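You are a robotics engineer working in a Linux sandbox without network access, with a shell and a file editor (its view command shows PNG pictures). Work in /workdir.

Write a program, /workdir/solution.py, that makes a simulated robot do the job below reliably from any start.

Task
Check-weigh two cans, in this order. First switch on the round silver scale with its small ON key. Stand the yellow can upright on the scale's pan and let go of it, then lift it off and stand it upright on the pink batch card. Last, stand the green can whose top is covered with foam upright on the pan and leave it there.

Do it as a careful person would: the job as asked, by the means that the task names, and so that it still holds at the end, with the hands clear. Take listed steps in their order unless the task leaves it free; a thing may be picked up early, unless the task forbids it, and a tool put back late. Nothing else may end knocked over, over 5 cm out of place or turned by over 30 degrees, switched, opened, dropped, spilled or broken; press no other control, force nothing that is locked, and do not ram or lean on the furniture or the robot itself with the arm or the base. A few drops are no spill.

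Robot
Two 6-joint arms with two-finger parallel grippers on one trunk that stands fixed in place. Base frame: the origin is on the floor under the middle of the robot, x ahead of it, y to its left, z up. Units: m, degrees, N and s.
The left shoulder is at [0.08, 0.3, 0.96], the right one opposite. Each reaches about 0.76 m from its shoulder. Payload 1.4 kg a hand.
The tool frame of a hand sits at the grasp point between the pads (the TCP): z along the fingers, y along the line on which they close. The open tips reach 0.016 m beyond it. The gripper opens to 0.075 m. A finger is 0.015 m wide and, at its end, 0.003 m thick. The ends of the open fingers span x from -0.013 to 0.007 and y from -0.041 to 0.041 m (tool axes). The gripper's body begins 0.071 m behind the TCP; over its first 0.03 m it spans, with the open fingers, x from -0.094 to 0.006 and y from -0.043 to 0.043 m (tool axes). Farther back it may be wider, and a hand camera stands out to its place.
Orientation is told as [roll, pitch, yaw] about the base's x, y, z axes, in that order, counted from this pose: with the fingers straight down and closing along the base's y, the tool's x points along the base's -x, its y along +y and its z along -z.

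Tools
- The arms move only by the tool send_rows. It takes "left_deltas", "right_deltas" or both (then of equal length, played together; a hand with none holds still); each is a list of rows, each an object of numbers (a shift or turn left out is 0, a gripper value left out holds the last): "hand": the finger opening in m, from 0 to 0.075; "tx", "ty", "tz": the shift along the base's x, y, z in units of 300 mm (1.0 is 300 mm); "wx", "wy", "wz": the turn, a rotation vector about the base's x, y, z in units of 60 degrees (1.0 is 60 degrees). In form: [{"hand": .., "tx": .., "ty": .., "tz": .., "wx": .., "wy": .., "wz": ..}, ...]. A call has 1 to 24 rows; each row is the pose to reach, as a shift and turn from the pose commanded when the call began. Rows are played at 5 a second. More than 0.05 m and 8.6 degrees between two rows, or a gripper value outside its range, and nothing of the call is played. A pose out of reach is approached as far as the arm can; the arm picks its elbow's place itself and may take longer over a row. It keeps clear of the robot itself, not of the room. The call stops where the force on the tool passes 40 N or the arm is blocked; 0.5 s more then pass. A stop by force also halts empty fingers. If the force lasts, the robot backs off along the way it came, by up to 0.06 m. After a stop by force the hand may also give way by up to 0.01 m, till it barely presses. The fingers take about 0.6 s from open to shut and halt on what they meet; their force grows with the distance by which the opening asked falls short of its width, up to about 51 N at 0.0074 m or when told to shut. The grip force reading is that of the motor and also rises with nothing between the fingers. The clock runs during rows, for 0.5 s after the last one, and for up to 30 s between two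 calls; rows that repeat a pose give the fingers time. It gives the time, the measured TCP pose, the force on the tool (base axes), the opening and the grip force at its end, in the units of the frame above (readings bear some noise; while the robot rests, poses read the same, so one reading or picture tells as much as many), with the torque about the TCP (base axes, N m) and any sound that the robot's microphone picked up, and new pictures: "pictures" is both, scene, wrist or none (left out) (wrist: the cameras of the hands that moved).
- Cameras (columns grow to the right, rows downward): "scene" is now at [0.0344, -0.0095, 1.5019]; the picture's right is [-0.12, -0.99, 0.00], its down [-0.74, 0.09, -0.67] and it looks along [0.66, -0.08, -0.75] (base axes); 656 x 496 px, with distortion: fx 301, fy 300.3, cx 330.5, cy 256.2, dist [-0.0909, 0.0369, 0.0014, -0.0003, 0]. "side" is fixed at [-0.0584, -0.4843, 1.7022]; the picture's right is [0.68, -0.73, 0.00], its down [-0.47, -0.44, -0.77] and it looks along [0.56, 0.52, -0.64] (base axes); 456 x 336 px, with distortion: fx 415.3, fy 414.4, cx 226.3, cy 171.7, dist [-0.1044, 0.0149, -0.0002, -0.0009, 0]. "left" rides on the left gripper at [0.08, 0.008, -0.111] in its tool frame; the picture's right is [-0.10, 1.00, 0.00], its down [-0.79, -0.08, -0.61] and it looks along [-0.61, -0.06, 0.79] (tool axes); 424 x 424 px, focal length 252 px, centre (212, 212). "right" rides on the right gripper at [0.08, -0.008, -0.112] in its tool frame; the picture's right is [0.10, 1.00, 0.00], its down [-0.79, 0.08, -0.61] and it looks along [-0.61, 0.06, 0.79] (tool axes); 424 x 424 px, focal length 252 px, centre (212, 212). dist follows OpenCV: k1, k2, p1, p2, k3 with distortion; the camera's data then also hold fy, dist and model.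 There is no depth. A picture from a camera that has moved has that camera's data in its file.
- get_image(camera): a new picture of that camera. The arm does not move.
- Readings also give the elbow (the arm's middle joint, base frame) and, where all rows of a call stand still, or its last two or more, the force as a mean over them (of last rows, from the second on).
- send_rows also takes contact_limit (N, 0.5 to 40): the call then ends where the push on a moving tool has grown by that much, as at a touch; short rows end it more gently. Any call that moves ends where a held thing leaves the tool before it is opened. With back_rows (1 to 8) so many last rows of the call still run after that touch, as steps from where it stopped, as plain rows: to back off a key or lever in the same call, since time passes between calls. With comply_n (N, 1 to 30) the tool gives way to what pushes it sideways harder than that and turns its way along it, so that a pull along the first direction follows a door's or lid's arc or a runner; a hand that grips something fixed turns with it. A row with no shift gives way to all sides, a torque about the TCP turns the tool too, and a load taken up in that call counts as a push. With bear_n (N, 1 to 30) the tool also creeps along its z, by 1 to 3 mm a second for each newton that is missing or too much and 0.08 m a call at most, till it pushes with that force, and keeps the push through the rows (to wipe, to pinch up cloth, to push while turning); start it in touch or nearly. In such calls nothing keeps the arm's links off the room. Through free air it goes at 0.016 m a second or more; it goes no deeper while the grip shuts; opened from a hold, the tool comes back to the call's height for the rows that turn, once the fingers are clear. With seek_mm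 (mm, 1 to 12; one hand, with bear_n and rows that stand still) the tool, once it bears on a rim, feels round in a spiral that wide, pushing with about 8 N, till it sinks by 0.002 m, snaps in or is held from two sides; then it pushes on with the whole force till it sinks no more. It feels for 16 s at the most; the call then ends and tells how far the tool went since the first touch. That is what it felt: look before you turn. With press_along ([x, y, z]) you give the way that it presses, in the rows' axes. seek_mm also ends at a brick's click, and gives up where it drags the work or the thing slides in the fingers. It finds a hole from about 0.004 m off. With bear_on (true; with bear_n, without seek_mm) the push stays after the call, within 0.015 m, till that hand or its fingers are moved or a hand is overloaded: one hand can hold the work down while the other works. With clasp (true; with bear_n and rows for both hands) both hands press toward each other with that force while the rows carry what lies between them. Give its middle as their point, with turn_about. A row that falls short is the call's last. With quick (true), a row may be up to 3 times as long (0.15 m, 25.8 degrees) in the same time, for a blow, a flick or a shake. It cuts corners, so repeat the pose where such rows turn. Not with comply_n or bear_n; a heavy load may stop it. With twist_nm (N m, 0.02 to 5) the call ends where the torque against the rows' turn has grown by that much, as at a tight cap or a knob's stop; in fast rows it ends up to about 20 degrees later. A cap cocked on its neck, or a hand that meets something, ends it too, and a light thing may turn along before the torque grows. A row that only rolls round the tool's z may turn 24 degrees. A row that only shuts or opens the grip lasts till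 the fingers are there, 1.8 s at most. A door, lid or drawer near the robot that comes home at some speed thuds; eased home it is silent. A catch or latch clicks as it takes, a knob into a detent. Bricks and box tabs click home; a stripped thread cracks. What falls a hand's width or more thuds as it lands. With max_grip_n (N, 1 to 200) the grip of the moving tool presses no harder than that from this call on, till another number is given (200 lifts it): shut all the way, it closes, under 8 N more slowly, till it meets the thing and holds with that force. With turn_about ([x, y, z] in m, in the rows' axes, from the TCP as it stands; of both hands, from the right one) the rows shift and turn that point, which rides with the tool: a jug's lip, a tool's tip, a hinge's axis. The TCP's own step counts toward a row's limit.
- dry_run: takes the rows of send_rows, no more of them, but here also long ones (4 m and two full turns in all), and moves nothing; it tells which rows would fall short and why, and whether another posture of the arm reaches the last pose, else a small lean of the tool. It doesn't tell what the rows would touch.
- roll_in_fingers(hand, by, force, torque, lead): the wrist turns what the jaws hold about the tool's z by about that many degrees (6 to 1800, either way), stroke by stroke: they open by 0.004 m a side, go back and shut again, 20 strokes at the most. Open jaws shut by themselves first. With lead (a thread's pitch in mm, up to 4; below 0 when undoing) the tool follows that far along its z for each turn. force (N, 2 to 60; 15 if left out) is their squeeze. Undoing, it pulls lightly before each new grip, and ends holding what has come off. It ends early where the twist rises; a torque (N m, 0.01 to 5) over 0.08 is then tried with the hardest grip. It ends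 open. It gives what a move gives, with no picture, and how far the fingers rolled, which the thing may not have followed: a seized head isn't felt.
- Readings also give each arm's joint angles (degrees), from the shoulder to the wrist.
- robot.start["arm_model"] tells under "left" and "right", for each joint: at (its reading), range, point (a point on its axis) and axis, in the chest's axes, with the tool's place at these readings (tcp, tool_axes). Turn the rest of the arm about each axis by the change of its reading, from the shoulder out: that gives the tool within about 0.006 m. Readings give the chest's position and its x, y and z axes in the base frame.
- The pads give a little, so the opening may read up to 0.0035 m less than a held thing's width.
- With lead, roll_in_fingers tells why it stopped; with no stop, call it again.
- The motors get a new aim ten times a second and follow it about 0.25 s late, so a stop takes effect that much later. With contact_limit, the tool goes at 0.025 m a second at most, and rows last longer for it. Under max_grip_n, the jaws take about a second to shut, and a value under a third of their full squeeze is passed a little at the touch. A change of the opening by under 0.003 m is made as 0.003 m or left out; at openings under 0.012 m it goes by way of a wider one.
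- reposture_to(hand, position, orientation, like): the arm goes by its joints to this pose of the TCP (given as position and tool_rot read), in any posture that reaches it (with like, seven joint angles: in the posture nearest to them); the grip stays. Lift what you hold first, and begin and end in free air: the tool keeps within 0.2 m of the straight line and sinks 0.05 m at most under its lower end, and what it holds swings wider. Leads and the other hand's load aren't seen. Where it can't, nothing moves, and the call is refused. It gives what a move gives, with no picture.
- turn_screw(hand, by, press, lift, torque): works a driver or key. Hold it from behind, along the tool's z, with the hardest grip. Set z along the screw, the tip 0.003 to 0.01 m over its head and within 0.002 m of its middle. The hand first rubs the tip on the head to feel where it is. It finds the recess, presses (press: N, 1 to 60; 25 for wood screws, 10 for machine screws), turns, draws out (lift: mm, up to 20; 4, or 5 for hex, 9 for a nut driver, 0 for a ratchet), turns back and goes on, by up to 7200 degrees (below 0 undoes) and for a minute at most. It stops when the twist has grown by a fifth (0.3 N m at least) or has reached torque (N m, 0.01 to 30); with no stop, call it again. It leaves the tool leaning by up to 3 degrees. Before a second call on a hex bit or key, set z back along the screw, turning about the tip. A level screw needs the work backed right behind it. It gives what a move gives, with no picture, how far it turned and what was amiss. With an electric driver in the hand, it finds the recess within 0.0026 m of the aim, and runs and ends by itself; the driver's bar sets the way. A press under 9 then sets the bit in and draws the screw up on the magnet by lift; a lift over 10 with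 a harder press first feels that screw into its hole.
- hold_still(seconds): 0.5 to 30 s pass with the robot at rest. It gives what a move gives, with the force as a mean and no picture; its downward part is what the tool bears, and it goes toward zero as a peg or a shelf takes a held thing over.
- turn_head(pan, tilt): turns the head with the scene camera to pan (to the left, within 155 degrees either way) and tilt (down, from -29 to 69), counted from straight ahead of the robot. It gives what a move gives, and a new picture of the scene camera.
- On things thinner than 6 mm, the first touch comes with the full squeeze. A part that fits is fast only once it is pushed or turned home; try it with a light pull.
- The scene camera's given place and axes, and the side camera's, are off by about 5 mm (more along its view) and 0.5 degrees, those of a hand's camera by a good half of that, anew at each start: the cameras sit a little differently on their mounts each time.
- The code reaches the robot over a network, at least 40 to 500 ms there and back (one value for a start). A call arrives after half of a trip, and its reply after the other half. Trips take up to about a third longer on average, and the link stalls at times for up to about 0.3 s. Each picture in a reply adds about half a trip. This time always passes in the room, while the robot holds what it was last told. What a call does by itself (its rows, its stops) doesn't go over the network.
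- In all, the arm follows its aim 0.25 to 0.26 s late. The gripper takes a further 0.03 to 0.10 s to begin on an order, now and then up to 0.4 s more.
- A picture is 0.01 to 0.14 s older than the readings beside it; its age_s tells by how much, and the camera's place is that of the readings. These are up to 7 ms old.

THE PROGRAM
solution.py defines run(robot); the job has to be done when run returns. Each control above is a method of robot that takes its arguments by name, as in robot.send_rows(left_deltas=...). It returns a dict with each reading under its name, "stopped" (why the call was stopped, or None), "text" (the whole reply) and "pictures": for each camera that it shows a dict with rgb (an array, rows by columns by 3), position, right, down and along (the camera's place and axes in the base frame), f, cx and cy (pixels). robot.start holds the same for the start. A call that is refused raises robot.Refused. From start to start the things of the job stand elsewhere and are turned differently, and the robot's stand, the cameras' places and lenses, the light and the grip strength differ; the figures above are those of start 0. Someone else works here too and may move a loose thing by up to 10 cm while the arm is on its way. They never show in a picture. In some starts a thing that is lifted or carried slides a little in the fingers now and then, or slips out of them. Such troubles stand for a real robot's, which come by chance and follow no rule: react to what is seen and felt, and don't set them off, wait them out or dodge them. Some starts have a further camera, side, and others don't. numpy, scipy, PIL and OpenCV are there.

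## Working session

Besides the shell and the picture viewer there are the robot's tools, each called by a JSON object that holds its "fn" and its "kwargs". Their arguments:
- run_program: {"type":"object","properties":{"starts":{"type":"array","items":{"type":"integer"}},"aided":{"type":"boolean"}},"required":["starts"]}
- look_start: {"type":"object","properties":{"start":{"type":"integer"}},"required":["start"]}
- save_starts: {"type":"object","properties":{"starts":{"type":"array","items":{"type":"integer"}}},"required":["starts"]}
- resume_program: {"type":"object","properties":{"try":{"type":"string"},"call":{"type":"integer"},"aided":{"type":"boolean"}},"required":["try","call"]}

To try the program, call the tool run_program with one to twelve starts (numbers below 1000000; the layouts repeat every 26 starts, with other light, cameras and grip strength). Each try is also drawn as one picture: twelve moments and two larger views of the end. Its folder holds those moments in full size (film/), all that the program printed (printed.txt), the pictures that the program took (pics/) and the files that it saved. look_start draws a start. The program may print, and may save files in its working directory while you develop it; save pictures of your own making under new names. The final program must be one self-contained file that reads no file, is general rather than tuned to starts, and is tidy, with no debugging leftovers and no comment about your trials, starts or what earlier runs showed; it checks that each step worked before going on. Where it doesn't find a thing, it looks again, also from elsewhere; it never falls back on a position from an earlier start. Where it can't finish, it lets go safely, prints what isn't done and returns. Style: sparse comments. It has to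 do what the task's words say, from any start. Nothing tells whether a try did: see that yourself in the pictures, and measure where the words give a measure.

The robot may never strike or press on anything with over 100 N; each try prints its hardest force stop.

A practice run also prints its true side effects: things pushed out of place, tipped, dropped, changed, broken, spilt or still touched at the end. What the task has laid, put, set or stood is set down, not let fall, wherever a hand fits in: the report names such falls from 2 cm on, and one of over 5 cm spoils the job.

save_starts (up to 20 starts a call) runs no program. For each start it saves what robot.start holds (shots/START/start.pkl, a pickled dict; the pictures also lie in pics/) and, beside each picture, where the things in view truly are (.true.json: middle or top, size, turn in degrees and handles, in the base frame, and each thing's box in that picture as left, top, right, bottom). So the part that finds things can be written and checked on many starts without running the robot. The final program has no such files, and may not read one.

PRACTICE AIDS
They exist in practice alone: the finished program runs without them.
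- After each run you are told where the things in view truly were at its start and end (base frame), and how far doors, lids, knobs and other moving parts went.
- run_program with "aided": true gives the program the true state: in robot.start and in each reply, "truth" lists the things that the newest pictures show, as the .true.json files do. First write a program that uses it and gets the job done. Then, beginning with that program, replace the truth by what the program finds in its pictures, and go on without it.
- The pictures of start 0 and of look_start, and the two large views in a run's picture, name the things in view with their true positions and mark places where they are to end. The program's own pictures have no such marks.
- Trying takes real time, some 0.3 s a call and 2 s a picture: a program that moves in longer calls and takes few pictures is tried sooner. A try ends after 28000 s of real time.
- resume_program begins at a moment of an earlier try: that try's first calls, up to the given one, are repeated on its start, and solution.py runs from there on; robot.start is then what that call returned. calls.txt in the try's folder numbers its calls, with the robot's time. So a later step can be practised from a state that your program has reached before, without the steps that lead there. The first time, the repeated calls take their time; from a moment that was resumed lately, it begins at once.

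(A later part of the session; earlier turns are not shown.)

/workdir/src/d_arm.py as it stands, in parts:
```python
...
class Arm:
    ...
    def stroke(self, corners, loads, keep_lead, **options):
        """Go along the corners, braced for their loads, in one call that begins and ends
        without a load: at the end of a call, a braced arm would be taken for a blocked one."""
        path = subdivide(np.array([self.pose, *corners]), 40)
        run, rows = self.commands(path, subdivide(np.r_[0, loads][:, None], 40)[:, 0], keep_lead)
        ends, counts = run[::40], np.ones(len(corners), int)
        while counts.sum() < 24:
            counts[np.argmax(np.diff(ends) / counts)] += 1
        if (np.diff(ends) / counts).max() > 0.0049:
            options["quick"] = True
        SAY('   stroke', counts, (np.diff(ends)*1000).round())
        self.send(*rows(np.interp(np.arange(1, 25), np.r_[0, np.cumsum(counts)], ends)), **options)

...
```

```bash
cd /workdir && cat src/h_grasp.py src/i_scene.py src/j_job.py dev/dbg.py dev/build.sh dev/s.sh dev/sm.py
```

```text
# ---------------------------------------------------------------- choosing grasps

TILTS = np.arange(50, 91, 5.0)
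GRASP_HEIGHT, STAND_OFF, LIFT = 0.122, 0.085, 0.04
UNLOADING_CREEP = 0.003
FINGERTIP, FINGERTIP_RADIUS = np.array([-0.003, 0.0, 0.006]), 0.01


def shifted(pose, ahead=0.0, up=0.0):
    """The pose moved along its heading and upward."""
    shift = np.asarray(ahead)[..., None] * unit(pose[..., 3]) + np.asarray(up)[..., None] * UP
    return pose + np.concatenate([shift, 0 * shift], -1)


def can_post(foot):
    return foot[0], foot[1], CAN_RADIUS, foot[2] + CAN_HEIGHT


def side_grasps(hand, feet, posts, tilts=TILTS, step=5):
    """For each place and tilt, the best pose to take or leave a can there, and its slack."""
    feet = np.atleast_2d(feet)
    turns = np.arange(-70, 71, step)
    towards = feet - shoulder(hand)
    poses = np.zeros((len(feet), len(tilts), len(turns), 6))
    poses[..., :3] = (feet + GRASP_HEIGHT * UP)[:, None, None]
    poses[..., 3] = np.degrees(np.arctan2(towards[:, 1], towards[:, 0]))[:, None, None] + turns
    poses[..., 4] = np.asarray(tilts)[:, None]
    moves = [(0.006, -0.004), (0.004, LIFT), (-STAND_OFF / 2, 0), (-STAND_OFF, 0)]
    spare = np.min([slack(hand, shifted(poses, *move), posts) for move in moves], 0)
    value = np.minimum(spare, 0.028) + 0.05 * spare - 3e-5 * np.abs(turns)
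    best = value.argmax(-1)[..., None]
    return (np.take_along_axis(poses, best[..., None], 2)[:, :, 0],
            np.take_along_axis(value, best, 2)[..., 0] - 5e-5 * np.abs(np.asarray(tilts) - 65))


def plan_move(foot, goal, posts, spots):
    """The hand, its grasp, and where to take the can: to the goal or, if no hand serves
    both ends well, to a free spot from where the goal can be served."""
    ends = {hand: side_grasps(hand, [foot, goal], posts) for hand in SIDE}

    def best(values):
        hand = max(SIDE, key=lambda h: values[h].max())
        return values[hand].max(), hand, ends[hand][0][0, values[hand].argmax()]

    value, hand, grasp = best({h: ends[h][1].min(0) for h in SIDE})
    if value < 0.018 and len(spots):
        between = {h: side_grasps(h, spots, posts, step=14)[1] for h in SIDE}
        there, onward = (np.max([np.minimum(between[h], ends[h][1][end]).max(1) for h in SIDE], 0)
                         for end in (0, 1))
        detour = np.linalg.norm(spots - foot, axis=1) + np.linalg.norm(spots - goal, axis=1)
        worth = np.minimum(there, onward) + 0.2 * np.maximum(there, onward) - 0.01 * detour
        i = worth.argmax()
        if min(there[i], onward[i]) > value + 0.005:
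            _, hand, grasp = best({h: np.minimum(between[h][i], ends[h][1][0]) for h in SIDE})
            return hand, grasp, spots[i], min(there[i], onward[i])
    return hand, grasp, None, value


def plan_setting_down(hand, held, foot, goal, posts):
    """Where the hand that took a can at foot has to go so that it stands at goal."""
    if np.linalg.norm(goal - foot) < 0.04:
        leave = held + np.r_[goal - foot, 0, 0, 0]
    else:
        heading = side_grasps(hand, goal, posts, [held[4]])[0][0, 0, 3]
        leave = np.r_[goal[:2], held[2] + goal[2] - foot[2], heading, held[4:]]
        leave = shifted(leave, (held[:3] - foot) @ unit(held[3]))
    outward = (leave[:3] - shoulder(hand))[:2]
    leave[:2] -= UNLOADING_CREEP * outward / np.linalg.norm(outward)
    return leave


def plan_carry(hand, start, leave, height, posts):
    """A low path for a can whose foot hangs this far under the TCP."""
    posts = np.array(posts)

    def spare(poses):
        bottom = poses[..., 2:3] - height
        aside = np.hypot(poses[..., :1] - posts[:, 0], poses[..., 1:2] - posts[:, 1]) - posts[:, 2]
        room = np.maximum(aside - CAN_RADIUS, 1.6 * (bottom - posts[:, 3] - 0.018)).min(-1)
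        return np.min([room, 1.6 * (bottom[..., 0] - TABLE - 0.01), slack(hand, poses, posts, 0.066)], 0)

    return route(shifted(start, up=LIFT), shifted(leave, up=LIFT), spare,
                 np.array([0.05, 0.05, 0.025, 15, 0, 0]),
                 lambda poses: (poses[..., 2] - height - TABLE - LIFT).clip(0) / 0.05)


def fingertip(poses):
    """The lowest point of the shut fingers' round end, from the TCP."""
    axes = axes_of(poses)
    down = -axes[..., 2, :] * [1, 0, 1]
    point = FINGERTIP + FINGERTIP_RADIUS * down / np.linalg.norm(down, axis=-1, keepdims=True)
    return (axes @ point[..., None])[..., 0]


def plan_press(key, pan, posts, hands):
    """The hand and pose that put the shut fingers on the key, with the camera looking down
    on it from the side away from the pan."""
    angles = np.stack(np.meshgrid(np.arange(-90, 91, 5.0), np.arange(20, 56, 2.5),
                                  np.arange(-90, 91, 10.0)), -1).reshape(-1, 3)
    poses = np.c_[np.zeros((len(angles), 3)), angles]
    poses[:, :3] = key - fingertip(poses)
    sight = axes_of(poses) @ [0.54, 0, -0.84]
    view = np.minimum(sight[:, 2], 0.62) - 0.3 * (sight[:, :2] @ (pan - key)[:2] > 0)
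    poses, view = poses[view > 0.25], view[view > 0.25]
    options = []
    for hand in hands:
        spare = np.min([slack(hand, shifted(poses, up=up), posts, 0, 4) for up in (0, 0.05)], 0)
        value = np.minimum(spare, 0.03) - 1e-4 * poses[:, 4] + 0.02 * view
        options.append((value.max(), hand, poses[value.argmax()]))
    return max(options, key=lambda option: option[0])[1:]

# ---------------------------------------------------------------- what stands where

GLANCES = [(0, 48), (-22, 48), (22, 48), (-10, 38), (-10, 58), (-45, 48), (45, 48)]
WORK_AREA = np.array([0.6, 0, TABLE]), np.array([0.35, 0.9])
NAMES = {"yellow": "the yellow can", "green": "the foamy green can", "pan": "the scale", "card": "the batch card"}


class Scene:
    """The places of the things, kept up to date from the head camera."""

    def __init__(self, robot, arms):
        self.robot, self.arms = robot, arms
        self.offset, self.bearing = np.zeros(3), 0.0
        self.cans, self.row = {}, []
        self.card = self.scale = self.board = None

    @property
    def pan(self):
        return np.r_[self.scale[:2], TABLE + PAN_HEIGHT]

    def place(self, where):
        return self.pan if where == "pan" else np.r_[self.card[:2], TABLE + 0.002]

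    def miss(self, colour, where):
        """How far the can is off the middle of the pan or card; at 1 it is at the edge."""
        offset = self.cans[colour] - self.place(where)
        if where == "pan":
            return np.linalg.norm(offset) / (PAN_RADIUS - CAN_RADIUS)
        return (np.abs(unit(self.card[2] + np.array([0, 90])) @ offset) / (CARD_SIZE / 2 - FOOT_RADIUS)).max()

    def view(self):
        view = View(KEEP(self.robot.get_image(camera="scene"), "scene", arms=self.arms)["pictures"]["scene"])
        view.position += self.offset
        for arm in self.arms.values():
            centres, radii = arm.posture.balls(arm.opening)
            view.hide(centres, radii + 0.006)
        return view

    def look_for(self, names, see):
        """Look until these things have shown, turning the head elsewhere if they don't."""
        missing = set(names) - see(self.view())
        for pan, tilt in GLANCES:
            if not missing:
                return
            self.robot.turn_head(pan=self.bearing + pan, tilt=tilt)
            missing -= see(self.view())
        if missing:
            raise Failed("could not find " + " or ".join(NAMES[name] for name in sorted(missing)))

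    def survey(self):
        """Find the things and what stands round them, and leave the head facing them."""
        self.robot.turn_head(pan=0, tilt=48)
        self.look_for(["yellow", "green", "pan"], self.search)
        middle = np.mean([self.pan, self.pan, *self.cans.values()], 0)
        self.bearing = float(np.degrees(np.arctan2(middle[1], middle[0])))
        self.robot.turn_head(pan=self.bearing, tilt=48)
        self.search(self.view())

    def search(self, view):
        """Search a whole picture; gives the names of the things that were seen."""
        seen = {colour for colour in ("yellow", "green") if self.see_can(view, colour)}
        lids = [foot for foot in find_lids(view, *WORK_AREA)
                if all(np.linalg.norm(foot - can) > 0.05 for can in self.cans.values())]
        row = [foot for foot in lids if sum(abs(foot[0] - other[0]) < 0.025 for other in lids) > len(lids) / 2]
        self.row = sorted(row, key=lambda foot: -foot[1]) or self.row
        for foot in row:
            mask_can(view, foot)
        near = min([foot[0] - 0.01 for foot in self.row] or [can[0] - 0.1 for can in self.cans.values()] or [0.25])
        scale, score = find_scale(view, np.array([near + 0.25, 0, TABLE]), np.array([0.25, 0.9]))
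        SAY("search scale", scale, score, "row", np.array(self.row)[:2, :2].round(3).tolist() if self.row else None)
        if score > 0.6:
            self.scale = scale
            self.board = find_board(view, self.pan)
            seen.add("pan")
            self.see_card(view)
        return seen

    def update(self, view, held=None):
        """Follow the things that may have moved; gives the names of those that were seen."""
        for foot in self.row + ([self.cans[held]] if held else []):
            mask_can(view, foot)
        seen = {colour for colour in ("yellow", "green") if colour != held and self.see_can(view, colour)}
        if self.see_card(view):
            seen.add("card")
        if any(foot[2] > TABLE + 0.02 for foot in self.cans.values()):
            return seen | {"pan"}
        scale, score = find_scale(view, self.pan - PAN_HEIGHT * UP, 0.13)
        SAY("  scale", scale, score)
        if score > 0.6:
            seen.add("pan")
            if np.linalg.norm((scale - self.scale)[:2]) > 0.012:
                SAY("! scale moved", scale, self.scale)
                self.scale = scale
        return seen

    def see_can(self, view, colour):
        foot, score, least = None, 0.0, 0.42
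        if colour in self.cans:
            foot, score = find_can(view, colour, np.r_[self.cans[colour][:2], TABLE], 0.16)
        if colour in self.cans and self.scale is not None:
            on_pan, pan_score = find_can(view, colour, self.pan, 0.045)
            if pan_score > max(least, score - 0.1) and np.linalg.norm(on_pan - self.pan) < 0.055:
                foot, score = on_pan, pan_score
        if score < least:
            foot, score = find_can(view, colour, *WORK_AREA)
            least = 0.54 if colour == "yellow" else least
        SAY("  see", colour, foot, round(float(score), 2))
        if score >= least:
            self.cans[colour] = foot
        if colour in self.cans:
            mask_can(view, self.cans[colour])
        return score >= least

    def see_card(self, view):
        card, share = find_card(view, self.pan, self.card)
        SAY("  card", card, share)
        if share > 0.22:
            self.card = card
        return share > 0.22

    def shift(self, change):
        """Bring the head camera's places into line with what a hand has measured."""
        change = np.r_[change[:2], 0]
        self.offset += change
        self.cans = {colour: foot + change for colour, foot in self.cans.items()}
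        self.row = [foot + change for foot in self.row]
        self.scale = self.scale + change
        self.card = None if self.card is None else self.card + change
        self.board += change[0]

    def posts(self, without=None, scale_radius=0.09):
        """Everything in the way, as upright cylinders (x, y, radius, top)."""
        posts = [can_post(foot) for colour, foot in self.cans.items() if colour != without]
        posts += [(self.board + 5, 0, 5, TABLE + 0.1)]
        if scale_radius:
            posts += [(*(self.pan + BODY[0] * unit(self.scale[2]))[:2], scale_radius, self.pan[2])]
        if self.row:
            first, x = self.row[0], np.median([foot[0] for foot in self.row[:4]])
            unseen = [np.array([x, first[1] - 0.071 * i, TABLE]) for i in range(1, 7)]
            posts += [can_post(foot) for foot in self.row[:4]]
            posts += [can_post(foot) for foot in unseen
                      if all(np.linalg.norm(foot - other) > 0.03 for other in self.row[:4])]
            posts += [(first[0] - 0.045, first[1] + y, 0.015, TABLE + 0.06) for y in np.arange(0, 0.17, 0.04)]
        return posts

    def free_spots(self, colour):
        """Places on the table where a can may wait."""
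        near = min(foot[0] for foot in self.row[:1] + list(self.cans.values())) + 0.03
        spots = grid(np.array([near + 0.15, self.pan[1] + 0.25, TABLE]), np.array([0.15, 0.25]), 0.03)
        taken = self.posts(colour) + ([] if self.card is None else [(*self.card[:2], 0.06, 1)])
        return spots[gaps(spots[:, None] + 0.01 * UP, CAN_RADIUS, taken) > 0.03]

# ---------------------------------------------------------------- the job

HAND_SCORE = {"yellow": 0.5, "green": 0.4}


def parking(hand):
    return np.array([0.24, 0.46 * SIDE[hand], 1.15, 35 * SIDE[hand], 50, 0])


class Job:
    def __init__(self, robot):
        self.arms = {hand: Arm(robot, hand) for hand in SIDE}
        self.scene = Scene(robot, self.arms)

    def prepare(self):
        for hand, arm in self.arms.items():
            x, y, park = min(arm.pose[0], 0.27), arm.pose[1], parking(hand)
            arm.follow([[x, y, 1.035, 0, 8, 0], [0.26, (y + park[1]) / 2, 1.1, park[3] / 2, 35, 0], park],
                       keep_lead=False)
            arm.look()  # the open fingers calibrate the hand's camera
        self.scene.survey()

    def retire(self, arm, colour=None, back_off=True):
        """Let go of the can if the hand holds it, take the hand up and away, and open it."""
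        if arm.holding:
            with suppress(Stopped):
                self.let_go(arm, colour)
            if arm.holding:
                arm.grip(OPEN)
        for again in range(3):
            if np.linalg.norm(arm.position - parking(arm.hand)[:3]) < 0.05:
                break
            if back_off or again:
                clear = shifted(arm.pose, -0.016, 0.04)
                with suppress(Stopped):
                    arm.follow([clear, shifted(clear, -0.06)], 0.05)
            with suppress(Stopped):
                arm.travel(parking(arm.hand), self.scene.posts())
        else:
            raise Failed(f"the {arm.hand} arm is stuck")
        if arm.shut:
            arm.grip(OPEN)

    def switch_on(self):
        """Press the ON key until the display shows digits. The key toggles, with a click."""
        scene = self.scene
        for _ in range(3):
            arm = self.arms[self.key_press()[0]]
            with suppress(Stopped):
                keys = self.find_key(arm)
                for _ in range(3 if keys else 0):
                    self.press_key(arm, keys)
                    key, digits, score = measure_scale(arm.look(), scene.scale, 0.012)
                    clicks = sum(each.clicks for each in self.arms.values())
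                    lit = digits > 0.03 if digits is not None and score > 0.6 else clicks % 2
                    SAY("! pressed", clicks, digits, score)
                    if lit:
                        return self.retire(arm, back_off=False)
                    keys = [key]
            self.retire(arm)
            scene.look_for(["pan"], scene.update)
        raise Failed("the display stayed blank")

    def key_press(self, hands=SIDE):
        scene = self.scene
        posts = scene.posts(scale_radius=0) + [(*scene.pan[:2], PAN_RADIUS, TABLE + 0.026)]
        return plan_press(on_key(scene.scale), scene.pan, posts, hands)

    def find_key(self, arm):
        """Take the shut hand over the key and see it from there; gives a list of sightings."""
        scene = self.scene
        arm.grip(0.0)
        arm.travel(shifted(self.key_press([arm.hand])[1], -0.015, 0.075), scene.posts())
        key, _, score = measure_scale(arm.look(), scene.scale, 0.03)
        SAY("key", key, key - on_key(scene.scale), score)
        if score < 0.4:
            return []
        scene.shift(key - on_key(scene.scale))
        return [key]

    def press_key(self, arm, keys):
        _, pose = self.key_press([arm.hand])
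        SAY("press", arm.hand, pose)
        goal = np.r_[keys[0] - fingertip(pose), pose[3:]]
        for up in (0.045, 0.028):
            arm.follow([shifted(goal, up=up)], 0.05)
            arm.settle(shifted(goal, up=up), height=0.008)
            key, _, score = measure_scale(arm.look(), self.scene.scale, 0.012)
            SAY("key", key, key - on_key(self.scene.scale), score)
            keys = keys + [key]
            goal[:3] = (key if score > 0.8 else np.median(keys, 0)) - fingertip(pose)
        arm.settle(np.r_[goal[:2], arm.pose[2], goal[3:]], 0.0012, 0.008)
        touch = np.r_[arm.pose[:2], goal[2] - 0.002, arm.pose[3:]]
        arm.stroke([touch, touch, touch, shifted(touch, up=0.03)], [0, -PRESS, -PRESS, 0], True)
        arm.follow([shifted(goal, -0.015, 0.075)], 0.06)

    def pick(self, arm, colour, grasp):
        """Close the fingers on the can; False if it isn't there or isn't caught."""
        expected = self.scene.cans[colour]
        arm.travel(shifted(grasp, -STAND_OFF, DROOP), self.scene.posts())
        for back, tolerance in [(0.052, 0.045), (0.024, 0.02), (0, 0.02)]:
            top, axis, score = measure_can(arm.look(), colour, expected, 0.13)
            point = top - (CAN_HEIGHT - GRASP_HEIGHT) * axis
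            SAY("can", top - CAN_HEIGHT * axis, axis, round(float(score), 2), "aim", point)
            if score < HAND_SCORE[colour] or np.linalg.norm((point - expected)[:2]) > tolerance:
                SAY("! can not there", score, point - expected)
                return False
            ahead = unit(grasp[3])
            lean = Rotation.from_rotvec(-0.7 * (axis @ np.cross(UP, ahead)) * ahead).as_matrix()
            aim = pose_of(point, lean @ axes_of(grasp))
            aim[2] = max(aim[2], grasp[2] - 0.003)
            expected = point - GRASP_HEIGHT * UP
            arm.follow([shifted(aim, -back)], 0.05)
            arm.settle(shifted(aim, -back), tries=2)
        arm.grip(0.0, 4)
        return arm.holding

    def carry(self, arm, colour, goal):
        """Lift the can, set it down at the goal or else back in its place; True at the goal."""
        scene, held = self.scene, arm.pose
        foot, posts = scene.cans[colour], scene.posts(colour)
        there = plan_setting_down(arm.hand, held, foot, goal, posts)
        for leave, place in [(there, goal), (there, goal), (held, foot)]:
            path, least = plan_carry(arm.hand, arm.pose, leave, held[2] - foot[2], posts)
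            SAY("carry", path[:, :4].round(3).tolist(), least)
            if least < -0.01:
                continue
            down = shifted(leave, up=-0.004)
            try:
                # The contact limit also makes the move slow and even.
                arm.stroke([arm.pose, *path, down, down], [CAN_WEIGHT] * (len(path) + 2) + [0], False,
                           contact_limit=40)
                scene.cans[colour] = place
                SAY("HOP", repr(dict(hand=arm.hand, held=held.tolist(), foot=foot.tolist(), leave=leave.tolist(), got=arm.pose.tolist(), goal=goal.tolist())))
                return leave is there
            except Stopped:
                scene.cans[colour] = np.r_[arm.position[:2], TABLE]
                if not arm.holding:
                    break
        return False

    def let_go(self, arm, colour):
        """Let the surface take the can, open, and centre the fingers so that none touches it."""
        for _ in range(6):
            arm.relax()
            if arm.aim[0][2] - arm.position[2] < 0.004:
                break
        arm.grip(OPEN)
        for _ in range(2):
            top, axis, score = measure_can(arm.look(), colour, arm.position - GRASP_HEIGHT * UP, 0.02)
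            offset = top - arm.position
            aside = (offset - (offset @ axis) * axis) @ arm.axes[:, 1]
            SAY("  in hand", (np.array([aside, offset @ axis]) * 1000).round(1), round(float(score), 2))
            if score < HAND_SCORE[colour] or abs(aside) < 0.0025:
                break
            step = np.clip(aside, -0.005, 0.005) * unit(arm.pose[3] + 90)
            arm.follow([arm.pose + np.r_[step, 0, 0, 0]], 0.03)

    def move(self, colour, where):
        """One try at taking a can to the pan or card; True if it was set down there."""
        scene, arrived = self.scene, False
        hand, grasp, spot, value = plan_move(scene.cans[colour], scene.place(where), scene.posts(colour),
                                             scene.free_spots(colour))
        SAY("== move", colour, where, hand, grasp, spot, value)
        if value < -0.003:
            raise Failed(f"no hand has room to move {NAMES[colour]}")
        arm = self.arms[hand]
        try:
            if self.pick(arm, colour, grasp):
                scene.update(scene.view(), held=colour)
                arrived = self.carry(arm, colour, scene.place(where) if spot is None else spot)
        except Stopped:
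            pass
        finally:
            self.retire(arm, colour)
        return arrived and spot is None

    def stand(self, colour, where):
        """Stand a can on the pan or card, and see that it stands there."""
        scene, times_set_down, standing = self.scene, 0, False
        scene.look_for([colour, where], scene.update)
        for _ in range(8):
            standing = self.move(colour, where)
            times_set_down += standing
            scene.look_for([colour, where], scene.update)
            SAY("! miss", round(float(scene.miss(colour, where)), 2), standing)
            if standing and scene.miss(colour, where) < (0.75 if times_set_down == 1 else 1.2):
                return
        raise Failed(f"{NAMES[colour]} would not stand on {NAMES[where]}")

    def check(self):
        """See that both cans still stand where they belong."""
        for colour, where in [("yellow", "card"), ("green", "pan")]:
            self.scene.look_for([colour, where], self.scene.update)
            if self.scene.miss(colour, where) > 1.8:
                self.stand(colour, where)


def run(robot):
    job = Job(robot)
    steps = [("finding the things", job.prepare),
             ("switching the scale on", job.switch_on),
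             ("weighing the yellow can", lambda: job.stand("yellow", "pan")),
             ("standing the yellow can on the card", lambda: job.stand("yellow", "card")),
             ("standing the foamy green can on the pan", lambda: job.stand("green", "pan")),
             ("the last check", job.check)]
    for done, (_, step) in enumerate(steps):
        try:
            step()
        except (Failed, Stopped, robot.Refused) as error:
            print(f"Stopped: {error}. Not done:", "; ".join(name for name, _ in steps[done:]))
            return
    print("Done.")


import pickle as _pk, time as _tm
np.set_printoptions(precision=4, suppress=True, linewidth=200)
_N=[0]
def SAY(*a):
    with open('log.txt','a') as f: print(*[round(float(x),4) if isinstance(x,(float,np.floating)) else x for x in a],file=f)
def LOG(arm, rows):
    r=arm.reply
    extra=[l for l in r['text'].split('\n') if not l.startswith(('t:','left_','right_','chest','head pan','truth')) and 'joints allow' not in l]
    res=(pose_of(*arm.aim)-arm.pose)*[1e3,1e3,1e3,1,1,1]
    f=lambda v:' '.join('%d'%round(x) for x in v)
    SAY(f"   [{r['t']:.0f}{arm.hand[0]}{len(rows)}]",f(arm.pose*[1e3,1e3,1e3,1,1,1]),'| res',f(res),'| F',f(r[arm.hand+'_force']),'w%.1f'%(arm.opening*1000),'STOP' if r['stopped'] else '',extra or '')
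_T={}
def KEEP(reply, tag, arm=None, arms=None):
    d=dict(reply); d['pictures']={c:dict(p) for c,p in (reply.get('pictures') or {}).items()}
    d['arms']={a.hand:dict(position=a.position,axes=a.axes,opening=a.opening,shift=a.camera.shift) for a in ([arm] if arm else arms.values())}
    _pk.dump(d,open(f'r{_N[0]:03d}_{tag}.pkl','wb'))
    T=[]
    for t in reply.get('truth') or []:
        if t['name'] in ('pilsner can','foamy dark ale can','batch card','scale pan'):
            s=f"{t['name'][:5]} {[round(1000*x) for x in t.get('centre') or t.get('top')]} {t.get('tilt')}"
            if _T.get(t['name'])!=s: T.append(s)
            _T[t['name']]=s
    SAY('   pic',_N[0],tag,'; '.join(T)); _N[0]+=1
    return reply
#!/bin/bash
cd /workdir; cat src/*.py dev/dbg.py > solution.py; python3 -c "import ast;ast.parse(open('solution.py').read())"
#!/bin/bash
cd /workdir; python3 dev/sm.py "$@" | grep -v -e 'heard: click' -e '^ | $' | tr '\n' ' ' | sed -E 's/\[ ?[-0-9. ]+\] None//g; s/== move /\n  /g; s/#####/\n#/g; s/ +/ /g' | cut -c1-420; echo
import sys,re,glob
# short summary of logs
for pat in sys.argv[1:]:
  for r in sorted(glob.glob('/workdir/runs/'+pat+'*')):
    print('#####',r.split('/')[-1]); out=[]
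    for l in open(r+'/log.txt'):
        l=l.rstrip()
        if l.startswith('   ['):
            if 'STOP' in l or l.count('[')>1: out.append('\n'+l.strip()[:330]+'\n')
        elif l.startswith('   pic'):
            t=l.split(None,3)
            if len(t)>3: out.append('p%s:%s'%(t[1],re.sub(r'[\[\],]','',t[3]).replace('pilsn','Y').replace('foamy','G').replace('batch','C').replace('scale','S').replace(' None','')))
        elif l.startswith('=='): out.append('\n'+re.sub(r'\s+',' ',l)[:120])
        elif l.startswith('!'): out.append('\n'+l[:200]+'\n')
    print(' | '.join(out))
```

```bash
cd /workdir && sed -i 's/\.max() > 0\.0049:/.max() > 0.048:/' src/d_arm.py && grep -n "0.048" src/d_arm.py && dev/build.sh && tail -5 solution.py && timeout 500 python3 dev/mock.py 0 5
```

```text
78:        if (np.diff(ends) / counts).max() > 0.048:
            s=f"{t['name'][:5]} {[round(1000*x) for x in t.get('centre') or t.get('top')]} {t.get('tilt')}"
            if _T.get(t['name'])!=s: T.append(s)
            _T[t['name']]=s
    SAY('   pic',_N[0],tag,'; '.join(T)); _N[0]+=1
    return reply
Done.
0 ok 124 76 cpu 10.8
Done.
5 ok 187 109 cpu 12.3
```

{"fn": "run_program", "kwargs": {"starts": [16,2,21,23,24,25], "aided": true}}

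```text
start 16: the program ran to its end; ended at 226 s after 89 calls; force stops 0; side effects: none; picture: runs/020_start16/film.png
truly, at the start (base frame, m): pilsner can middle [0.518, 0.111, 0.978], turned -134.0 degrees; scale pan top [0.652, -0.113, 0.934], turned -90.0 degrees; batch card middle [0.666, 0.098, 0.901], turned -25.0 degrees; foamy dark ale can middle [0.623, 0.216, 0.978], turned 66.0 degrees; dark ale can middle [0.486, -0.229, 0.978], turned 5.0 degrees; dark ale can middle [0.498, -0.3, 0.978], turned 38.0 degrees; dark ale can middle [0.492, -0.159, 0.978], turned 125.0 degrees; can tab middle [0.478, -0.221, 1.054], turned to -0.0 degrees (shut 0.0, open 85.0); dark ale can middle [0.5, -0.379, 0.979], turned 26.0 degrees; can tab middle [0.49, -0.306, 1.054], turned to -0.0 degrees (shut 0.0, open 85.0); can tab middle [0.5, -0.167, 1.054], turned to -0.0 degrees (shut 0.0, open 85.0); can tab middle [0.49, -0.382, 1.054], turned to -0.0 degrees (shut 0.0, open 85.0); can tab middle [0.526, 0.104, 1.054], turned to -0.0 degrees (shut 0.0, open 85.0); dark ale can middle [0.501, -0.456, 0.979], turned -74.0 degrees; can tab middle [0.508, -0.448, 1.054], turned to -0.0 degrees (shut 0.0, open 85.0); dark ale can middle [0.5, -0.523, 0.979], turned 172.0 degrees
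truly, at the end (base frame, m): pilsner can middle [0.669, 0.105, 0.981], turned -113.0 degrees; scale pan top [0.652, -0.113, 0.934], turned -90.0 degrees; batch card middle [0.666, 0.098, 0.901], turned -25.0 degrees; foamy dark ale can middle [0.659, -0.1, 1.012], turned 30.0 degrees; can tab middle [0.491, -0.527, 1.054], turned to -0.0 degrees (shut 0.0, open 85.0); can tab middle [0.49, -0.382, 1.054], turned to -0.0 degrees (shut 0.0, open 85.0); can tab middle [0.508, -0.448, 1.054], turned to -0.0 degrees (shut 0.0, open 85.0); can tab middle [0.49, -0.306, 1.054], turned to -0.0 degrees (shut 0.0, open 85.0); dark ale can middle [0.501, -0.456, 0.979], turned -74.0 degrees; can tab middle [0.508, -0.597, 1.054], turned to -0.0 degrees (shut 0.0, open 85.0); dark ale can middle [0.5, -0.523, 0.979], turned 172.0 degrees; dark ale can middle [0.5, -0.379, 0.979], turned 26.0 degrees; can tab middle [0.504, -0.645, 1.054], turned to -0.0 degrees (shut 0.0, open 85.0); dark ale can middle [0.501, -0.589, 0.979], turned -98.0 degrees; dark ale can middle [0.498, -0.3, 0.978], turned 38.0 degrees; can tab middle [0.478, -0.221, 1.054], turned to -0.0 degrees (shut 0.0, open 85.0)
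truly, parts that move: can tab turns from 0 (shut) to 85 (open) degrees: -0 at the start, -0 to -0 on the way, -0 at the end; can tab turns from 0 (shut) to 85 (open) degrees: -0 at the start, -0 to -0 on the way, -0 at the end; can tab turns from 0 (shut) to 85 (open) degrees: -0 at the start, -0 to -0 on the way, -0 at the end; can tab turns from 0 (shut) to 85 (open) degrees: -0 at the start, -0 to -0 on the way, -0 at the end; can tab turns from 0 (shut) to 85 (open) degrees: -0 at the start, -0 to -0 on the way, -0 at the end; can tab turns from 0 (shut) to 85 (open) degrees: -0 at the start, -0 to -0 on the way, -0 at the end; can tab turns from 0 (shut) to 85 (open) degrees: -0 at the start, -0 to -0 on the way, -0 at the end; can tab turns from 0 (shut) to 85 (open) degrees: -0 at the start, -0 to -0 on the way, -0 at the end
Done.

start 2: the program ran to its end; ended at 245 s after 106 calls; force stops 0; side effects: none; picture: runs/020_start2/film.png
truly, at the start (base frame, m): pilsner can middle [0.504, 0.125, 0.978], turned 20.0 degrees; scale pan top [0.652, -0.063, 0.934], turned -90.0 degrees; batch card middle [0.645, 0.165, 0.901], turned -87.0 degrees; foamy dark ale can middle [0.486, 0.336, 0.978], turned 162.0 degrees; can tab middle [0.5, 0.135, 1.054], turned to -0.0 degrees (shut 0.0, open 85.0); can tab middle [0.491, -0.477, 1.054], turned to -0.0 degrees (shut 0.0, open 85.0); dark ale can middle [0.5, -0.473, 0.979], turned 172.0 degrees; dark ale can middle [0.501, -0.406, 0.979], turned -74.0 degrees; near outfeed clamp knob middle [0.402, -0.69, 1.007], turned to 0.0 degrees (shut 0.0, open 180.0); dark ale can middle [0.501, -0.539, 0.979], turned -98.0 degrees; can tab middle [0.508, -0.398, 1.054], turned to -0.0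 degrees (shut 0.0, open 85.0); can tab middle [0.508, -0.547, 1.054], turned to -0.0 degrees (shut 0.0, open 85.0); can tab middle [0.49, -0.332, 1.054], turned to -0.0 degrees (shut 0.0, open 85.0); can tab middle [0.504, -0.595, 1.054], turned to -0.0 degrees (shut 0.0, open 85.0); dark ale can middle [0.5, -0.329, 0.979], turned 26.0 degrees; dark ale can middle [0.501, -0.606, 0.979], turned -132.0 degrees
truly, at the end (base frame, m): pilsner can middle [0.649, 0.165, 0.981], turned 28.0 degrees; scale pan top [0.652, -0.063, 0.934], turned -90.0 degrees; batch card middle [0.645, 0.165, 0.901], turned -87.0 degrees; foamy dark ale can middle [0.659, -0.052, 1.012], turned 112.0 degrees; can tab middle [0.491, -0.477, 1.054], turned to -0.0 degrees (shut 0.0, open 85.0); can tab middle [0.508, -0.398, 1.054], turned to -0.0 degrees (shut 0.0, open 85.0); can tab middle [0.508, -0.547, 1.054], turned to -0.0 degrees (shut 0.0, open 85.0); can tab middle [0.49, -0.332, 1.054], turned to -0.0 degrees (shut 0.0, open 85.0); can tab middle [0.504, -0.595, 1.054], turned to -0.0 degrees (shut 0.0, open 85.0); near outfeed clamp knob middle [0.402, -0.69, 1.007], turned to 0.0 degrees (shut 0.0, open 180.0); dark ale can middle [0.5, -0.473, 0.979], turned 172.0 degrees; dark ale can middle [0.501, -0.406, 0.979], turned -74.0 degrees; dark ale can middle [0.501, -0.539, 0.979], turned -98.0 degrees; can tab middle [0.49, -0.256, 1.054], turned to -0.0 degrees (shut 0.0, open 85.0); dark ale can middle [0.5, -0.329, 0.979], turned 26.0 degrees; dark ale can middle [0.501, -0.606, 0.979], turned -132.0 degrees
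truly, parts that move: can tab turns from 0 (shut) to 85 (open) degrees: -0 at the start, -0 to -0 on the way, -0 at the end; can tab turns from 0 (shut) to 85 (open) degrees: -0 at the start, -0 to -0 on the way, -0 at the end; near outfeed clamp knob turns from 0 (shut) to 180 (open) degrees: 0 at the start, 0 to 0 on the way, 0 at the end; can tab turns from 0 (shut) to 85 (open) degrees: -0 at the start, -0 to -0 on the way, -0 at the end; can tab turns from 0 (shut) to 85 (open) degrees: -0 at the start, -0 to -0 on the way, -0 at the end; can tab turns from 0 (shut) to 85 (open) degrees: -0 at the start, -0 to -0 on the way, -0 at the end; can tab turns from 0 (shut) to 85 (open) degrees: -0 at the start, -0 to -0 on the way, -0 at the end; can tab turns from 0 (shut) to 85 (open) degrees: -0 at the start, -0 to -0 on the way, -0 at the end
Done.

start 21: the program ran to its end; ended at 221 s after 86 calls; force stops 0; side effects: none; picture: runs/020_start21/film.png
truly, at the start (base frame, m): pilsner can middle [0.578, 0.166, 0.978], turned 17.0 degrees; scale pan top [0.652, -0.113, 0.934], turned -90.0 degrees; batch card middle [0.697, 0.06, 0.901], turned 0.0 degrees; foamy dark ale can middle [0.585, 0.269, 0.978], turned -146.0 degrees; dark ale can middle [0.486, -0.229, 0.978], turned 5.0 degrees; dark ale can middle [0.498, -0.3, 0.978], turned 38.0 degrees; dark ale can middle [0.492, -0.159, 0.978], turned 125.0 degrees; can tab middle [0.478, -0.221, 1.054], turned to -0.0 degrees (shut 0.0, open 85.0); dark ale can middle [0.5, -0.379, 0.979], turned 26.0 degrees; can tab middle [0.49, -0.306, 1.054], turned to -0.0 degrees (shut 0.0, open 85.0); can tab middle [0.575, 0.176, 1.054], turned to -0.0 degrees (shut 0.0, open 85.0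); can tab middle [0.5, -0.167, 1.054], turned to -0.0 degrees (shut 0.0, open 85.0); can tab middle [0.49, -0.382, 1.054], turned to -0.0 degrees (shut 0.0, open 85.0); dark ale can middle [0.501, -0.456, 0.979], turned -74.0 degrees; can tab middle [0.508, -0.448, 1.054], turned to -0.0 degrees (shut 0.0, open 85.0); dark ale can middle [0.5, -0.523, 0.979], turned 172.0 degrees
truly, at the end (base frame, m): pilsner can middle [0.695, 0.06, 0.981], turned 87.0 degrees; scale pan top [0.652, -0.113, 0.934], turned -90.0 degrees; batch card middle [0.697, 0.06, 0.901], turned 0.0 degrees; foamy dark ale can middle [0.647, -0.113, 1.012], turned 174.0 degrees; can tab middle [0.491, -0.527, 1.054], turned to -0.0 degrees (shut 0.0, open 85.0); can tab middle [0.49, -0.382, 1.054], turned to -0.0 degrees (shut 0.0, open 85.0); can tab middle [0.508, -0.448, 1.054], turned to -0.0 degrees (shut 0.0, open 85.0); can tab middle [0.49, -0.306, 1.054], turned to -0.0 degrees (shut 0.0, open 85.0); dark ale can middle [0.501, -0.456, 0.979], turned -74.0 degrees; can tab middle [0.508, -0.597, 1.054], turned to -0.0 degrees (shut 0.0, open 85.0); dark ale can middle [0.5, -0.523, 0.979], turned 172.0 degrees; dark ale can middle [0.5, -0.379, 0.979], turned 26.0 degrees; can tab middle [0.504, -0.645, 1.054], turned to -0.0 degrees (shut 0.0, open 85.0); dark ale can middle [0.501, -0.589, 0.979], turned -98.0 degrees; near outfeed clamp knob middle [0.402, -0.74, 1.007], turned to 0.0 degrees (shut 0.0, open 180.0); dark ale can middle [0.498, -0.3, 0.978], turned 38.0 degrees
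truly, parts that move: can tab turns from 0 (shut) to 85 (open) degrees: -0 at the start, -0 to -0 on the way, -0 at the end; can tab turns from 0 (shut) to 85 (open) degrees: -0 at the start, -0 to -0 on the way, -0 at the end; can tab turns from 0 (shut) to 85 (open) degrees: -0 at the start, -0 to -0 on the way, -0 at the end; can tab turns from 0 (shut) to 85 (open) degrees: -0 at the start, -0 to -0 on the way, -0 at the end; can tab turns from 0 (shut) to 85 (open) degrees: -0 at the start, -0 to -0 on the way, -0 at the end; can tab turns from 0 (shut) to 85 (open) degrees: -0 at the start, -0 to -0 on the way, -0 at the end; can tab turns from 0 (shut) to 85 (open) degrees: -0 at the start, -0 to -0 on the way, -0 at the end; can tab turns from 0 (shut) to 85 (open) degrees: -0 at the start, -0 to -0 on the way, -0 at the end
Done.

start 23: the program ran to its end; ended at 247 s after 109 calls; force stops 0; side effects: none; picture: runs/020_start23/film.png
truly, at the start (base frame, m): scale power key middle [0.676, -0.245, 0.924], slid to -0.0 (shut 0.0, open 0.002); pilsner can middle [0.531, 0.05, 0.978], turned -102.0 degrees; scale pan top [0.652, -0.163, 0.934], turned -90.0 degrees; batch card middle [0.697, 0.01, 0.901], turned 0.0 degrees; foamy dark ale can middle [0.626, 0.228, 0.978], turned 137.0 degrees; dark ale can middle [0.486, -0.279, 0.978], turned 5.0 degrees; dark ale can middle [0.498, -0.35, 0.978], turned 38.0 degrees; dark ale can middle [0.492, -0.209, 0.978], turned 125.0 degrees; can tab middle [0.478, -0.271, 1.054], turned to -0.0 degrees (shut 0.0, open 85.0); dark ale can middle [0.5, -0.429, 0.979], turned 26.0 degrees; can tab middle [0.49, -0.356, 1.054], turned to -0.0 degrees (shut 0.0, open 85.0); can tab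 middle [0.5, -0.217, 1.054], turned to -0.0 degrees (shut 0.0, open 85.0); can tab middle [0.49, -0.432, 1.054], turned to -0.0 degrees (shut 0.0, open 85.0); dark ale can middle [0.501, -0.506, 0.979], turned -74.0 degrees; can tab middle [0.508, -0.498, 1.054], turned to -0.0 degrees (shut 0.0, open 85.0); can tab middle [0.542, 0.048, 1.054], turned to -0.0 degrees (shut 0.0, open 85.0)
truly, at the end (base frame, m): scale power key middle [0.676, -0.246, 0.924], slid to -0.0 (shut 0.0, open 0.002); pilsner can middle [0.692, 0.018, 0.981], turned -74.0 degrees; scale pan top [0.652, -0.163, 0.934], turned -90.0 degrees; batch card middle [0.697, 0.01, 0.901], turned 0.0 degrees; foamy dark ale can middle [0.643, -0.16, 1.012], turned 62.0 degrees; can tab middle [0.49, -0.432, 1.054], turned to -0.0 degrees (shut 0.0, open 85.0); can tab middle [0.49, -0.356, 1.054], turned to -0.0 degrees (shut 0.0, open 85.0); can tab middle [0.508, -0.498, 1.054], turned to -0.0 degrees (shut 0.0, open 85.0); can tab middle [0.491, -0.577, 1.054], turned to -0.0 degrees (shut 0.0, open 85.0); dark ale can middle [0.5, -0.429, 0.979], turned 26.0 degrees; dark ale can middle [0.501, -0.506, 0.979], turned -74.0 degrees; can tab middle [0.478, -0.271, 1.054], turned to -0.0 degrees (shut 0.0, open 85.0); dark ale can middle [0.498, -0.35, 0.978], turned 38.0 degrees; dark ale can middle [0.5, -0.573, 0.979], turned 172.0 degrees; can tab middle [0.508, -0.647, 1.054], turned to -0.0 degrees (shut 0.0, open 85.0); dark ale can middle [0.486, -0.279, 0.978], turned 5.0 degrees
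truly, parts that move: scale power key slides from 0 (shut) to 2 (open) mm: -0 at the start, -0 to -0 on the way, -0 at the end; can tab turns from 0 (shut) to 85 (open) degrees: -0 at the start, -0 to -0 on the way, -0 at the end; can tab turns from 0 (shut) to 85 (open) degrees: -0 at the start, -0 to -0 on the way, -0 at the end; can tab turns from 0 (shut) to 85 (open) degrees: -0 at the start, -0 to -0 on the way, -0 at the end; can tab turns from 0 (shut) to 85 (open) degrees: -0 at the start, -0 to -0 on the way, -0 at the end; can tab turns from 0 (shut) to 85 (open) degrees: -0 at the start, -0 to -0 on the way, -0 at the end; can tab turns from 0 (shut) to 85 (open) degrees: -0 at the start, -0 to -0 on the way, -0 at the end; can tab turns from 0 (shut) to 85 (open) degrees: -0 at the start, -0 to -0 on the way, -0 at the end
Done.

start 24: the program ran to its end; ended at 296 s after 108 calls; force stops 0; side effects: none; picture: runs/020_start24/film.png
truly, at the start (base frame, m): scale power key middle [0.576, -0.295, 0.924], slid to -0.0 (shut 0.0, open 0.002); pilsner can middle [0.487, 0.085, 0.978], turned 5.0 degrees; scale pan top [0.552, -0.213, 0.934], turned -90.0 degrees; batch card middle [0.599, 0.06, 0.901], turned 102.0 degrees; foamy dark ale can middle [0.389, 0.218, 0.978], turned 34.0 degrees; can tab middle [0.39, -0.482, 1.054], turned to -0.0 degrees (shut 0.0, open 85.0); can tab middle [0.39, -0.406, 1.054], turned to -0.0 degrees (shut 0.0, open 85.0); dark ale can middle [0.4, -0.479, 0.979], turned 26.0 degrees; dark ale can middle [0.398, -0.4, 0.978], turned 38.0 degrees; can tab middle [0.408, -0.548, 1.054], turned to -0.0 degrees (shut 0.0, open 85.0); can tab middle [0.378, -0.321, 1.054], turned to -0.0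 degrees (shut 0.0, open 85.0); dark ale can middle [0.401, -0.556, 0.979], turned -74.0 degrees; dark ale can middle [0.386, -0.329, 0.978], turned 5.0 degrees; can tab middle [0.391, -0.627, 1.054], turned to -0.0 degrees (shut 0.0, open 85.0); dark ale can middle [0.4, -0.623, 0.979], turned 172.0 degrees; can tab middle [0.4, -0.267, 1.054], turned to -0.0 degrees (shut 0.0, open 85.0)
truly, at the end (base frame, m): scale power key middle [0.576, -0.295, 0.924], slid to -0.0 (shut 0.0, open 0.002); pilsner can middle [0.599, 0.064, 0.981], turned 27.0 degrees; scale pan top [0.552, -0.213, 0.934], turned -90.0 degrees; batch card middle [0.599, 0.06, 0.901], turned 102.0 degrees; foamy dark ale can middle [0.553, -0.212, 1.012], turned -62.0 degrees; can tab middle [0.39, -0.482, 1.054], turned to -0.0 degrees (shut 0.0, open 85.0); can tab middle [0.39, -0.406, 1.054], turned to -0.0 degrees (shut 0.0, open 85.0); can tab middle [0.378, -0.321, 1.054], turned to -0.0 degrees (shut 0.0, open 85.0); can tab middle [0.408, -0.548, 1.054], turned to -0.0 degrees (shut 0.0, open 85.0); dark ale can middle [0.4, -0.479, 0.979], turned 26.0 degrees; dark ale can middle [0.398, -0.4, 0.978], turned 38.0 degrees; can tab middle [0.391, -0.627, 1.054], turned to -0.0 degrees (shut 0.0, open 85.0); dark ale can middle [0.401, -0.556, 0.979], turned -74.0 degrees; dark ale can middle [0.386, -0.329, 0.978], turned 5.0 degrees; can tab middle [0.4, -0.267, 1.054], turned to -0.0 degrees (shut 0.0, open 85.0); dark ale can middle [0.4, -0.623, 0.979], turned 172.0 degrees
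truly, parts that move: scale power key slides from 0 (shut) to 2 (open) mm: -0 at the start, -0 to -0 on the way, -0 at the end; can tab turns from 0 (shut) to 85 (open) degrees: -0 at the start, -0 to -0 on the way, -0 at the end; can tab turns from 0 (shut) to 85 (open) degrees: -0 at the start, -0 to -0 on the way, -0 at the end; can tab turns from 0 (shut) to 85 (open) degrees: -0 at the start, -0 to -0 on the way, -0 at the end; can tab turns from 0 (shut) to 85 (open) degrees: -0 at the start, -0 to -0 on the way, -0 at the end; can tab turns from 0 (shut) to 85 (open) degrees: -0 at the start, -0 to -0 on the way, -0 at the end; can tab turns from 0 (shut) to 85 (open) degrees: -0 at the start, -0 to -0 on the way, -0 at the end; scale zero key slides from 0 (shut) to 2 (open) mm: -0 at the start, -0 to -0 on the way, -0 at the end
Done.

start 25: the program ran to its end; ended at 284 s after 112 calls; force stops 0; side effects: foamy tipped; foamy was dropped, not set down; foamy dark ale can was let fall 7 cm into its place; picture: runs/020_start25/film.png
truly, at the start (base frame, m): pilsner can middle [0.641, 0.173, 0.978], turned -10.0 degrees; scale pan top [0.652, -0.113, 0.934], turned -90.0 degrees; batch card middle [0.697, 0.06, 0.901], turned 0.0 degrees; foamy dark ale can middle [0.513, 0.315, 0.978], turned -58.0 degrees; dark ale can middle [0.486, -0.229, 0.978], turned 5.0 degrees; dark ale can middle [0.498, -0.3, 0.978], turned 38.0 degrees; dark ale can middle [0.492, -0.159, 0.978], turned 125.0 degrees; can tab middle [0.478, -0.221, 1.054], turned to -0.0 degrees (shut 0.0, open 85.0); dark ale can middle [0.5, -0.379, 0.979], turned 26.0 degrees; can tab middle [0.49, -0.306, 1.054], turned to -0.0 degrees (shut 0.0, open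 85.0); can tab middle [0.5, -0.167, 1.054], turned to -0.0 degrees (shut 0.0, open 85.0); can tab middle [0.49, -0.382, 1.054], turned to -0.0 degrees (shut 0.0, open 85.0); dark ale can middle [0.501, -0.456, 0.979], turned -74.0 degrees; can tab middle [0.508, -0.448, 1.054], turned to -0.0 degrees (shut 0.0, open 85.0); dark ale can middle [0.5, -0.523, 0.979], turned 172.0 degrees; can tab middle [0.491, -0.527, 1.054], turned to -0.0 degrees (shut 0.0, open 85.0)
truly, at the end (base frame, m): scale power key middle [0.676, -0.195, 0.924], slid to -0.0 (shut 0.0, open 0.002); pilsner can middle [0.691, 0.06, 0.981], turned 23.0 degrees; scale pan top [0.652, -0.113, 0.934], turned -90.0 degrees; batch card middle [0.697, 0.06, 0.901], turned 0.0 degrees; foamy dark ale can middle [0.594, 0.249, 0.933], turned -130.0 degrees; can tab middle [0.491, -0.527, 1.054], turned to -0.0 degrees (shut 0.0, open 85.0); can tab middle [0.49, -0.382, 1.054], turned to -0.0 degrees (shut 0.0, open 85.0); can tab middle [0.508, -0.448, 1.054], turned to -0.0 degrees (shut 0.0, open 85.0); can tab middle [0.508, -0.597, 1.054], turned to -0.0 degrees (shut 0.0, open 85.0); can tab middle [0.49, -0.306, 1.054], turned to -0.0 degrees (shut 0.0, open 85.0); dark ale can middle [0.501, -0.456, 0.979], turned -74.0 degrees; dark ale can middle [0.5, -0.523, 0.979], turned 172.0 degrees; can tab middle [0.504, -0.645, 1.054], turned to -0.0 degrees (shut 0.0, open 85.0); dark ale can middle [0.5, -0.379, 0.979], turned 26.0 degrees; dark ale can middle [0.501, -0.589, 0.979], turned -98.0 degrees; near outfeed clamp knob middle [0.402, -0.74, 1.007], turned to 0.0 degrees (shut 0.0, open 180.0)
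truly, parts that move: can tab turns from 0 (shut) to 85 (open) degrees: -0 at the start, -0 to -0 on the way, -0 at the end; can tab turns from 0 (shut) to 85 (open) degrees: -0 at the start, -0 to -0 on the way, -0 at the end; can tab turns from 0 (shut) to 85 (open) degrees: -0 at the start, -0 to -0 on the way, -0 at the end; can tab turns from 0 (shut) to 85 (open) degrees: -0 at the start, -0 to -0 on the way, -0 at the end; can tab turns from 0 (shut) to 85 (open) degrees: -0 at the start, -0 to -0 on the way, -0 at the end; can tab turns from 0 (shut) to 85 (open) degrees: -0 at the start, -0 to -0 on the way, -0 at the end; can tab turns from 0 (shut) to 85 (open) degrees: -0 at the start, -0 to -0 on the way, -0 at the end; can tab turns from 0 (shut) to 85 (open) degrees: -0 at the start, -0 to -0 on the way, -0 at the end
Stopped: could not find the foamy green can. Not done: standing the foamy green can on the pan; the last check
```

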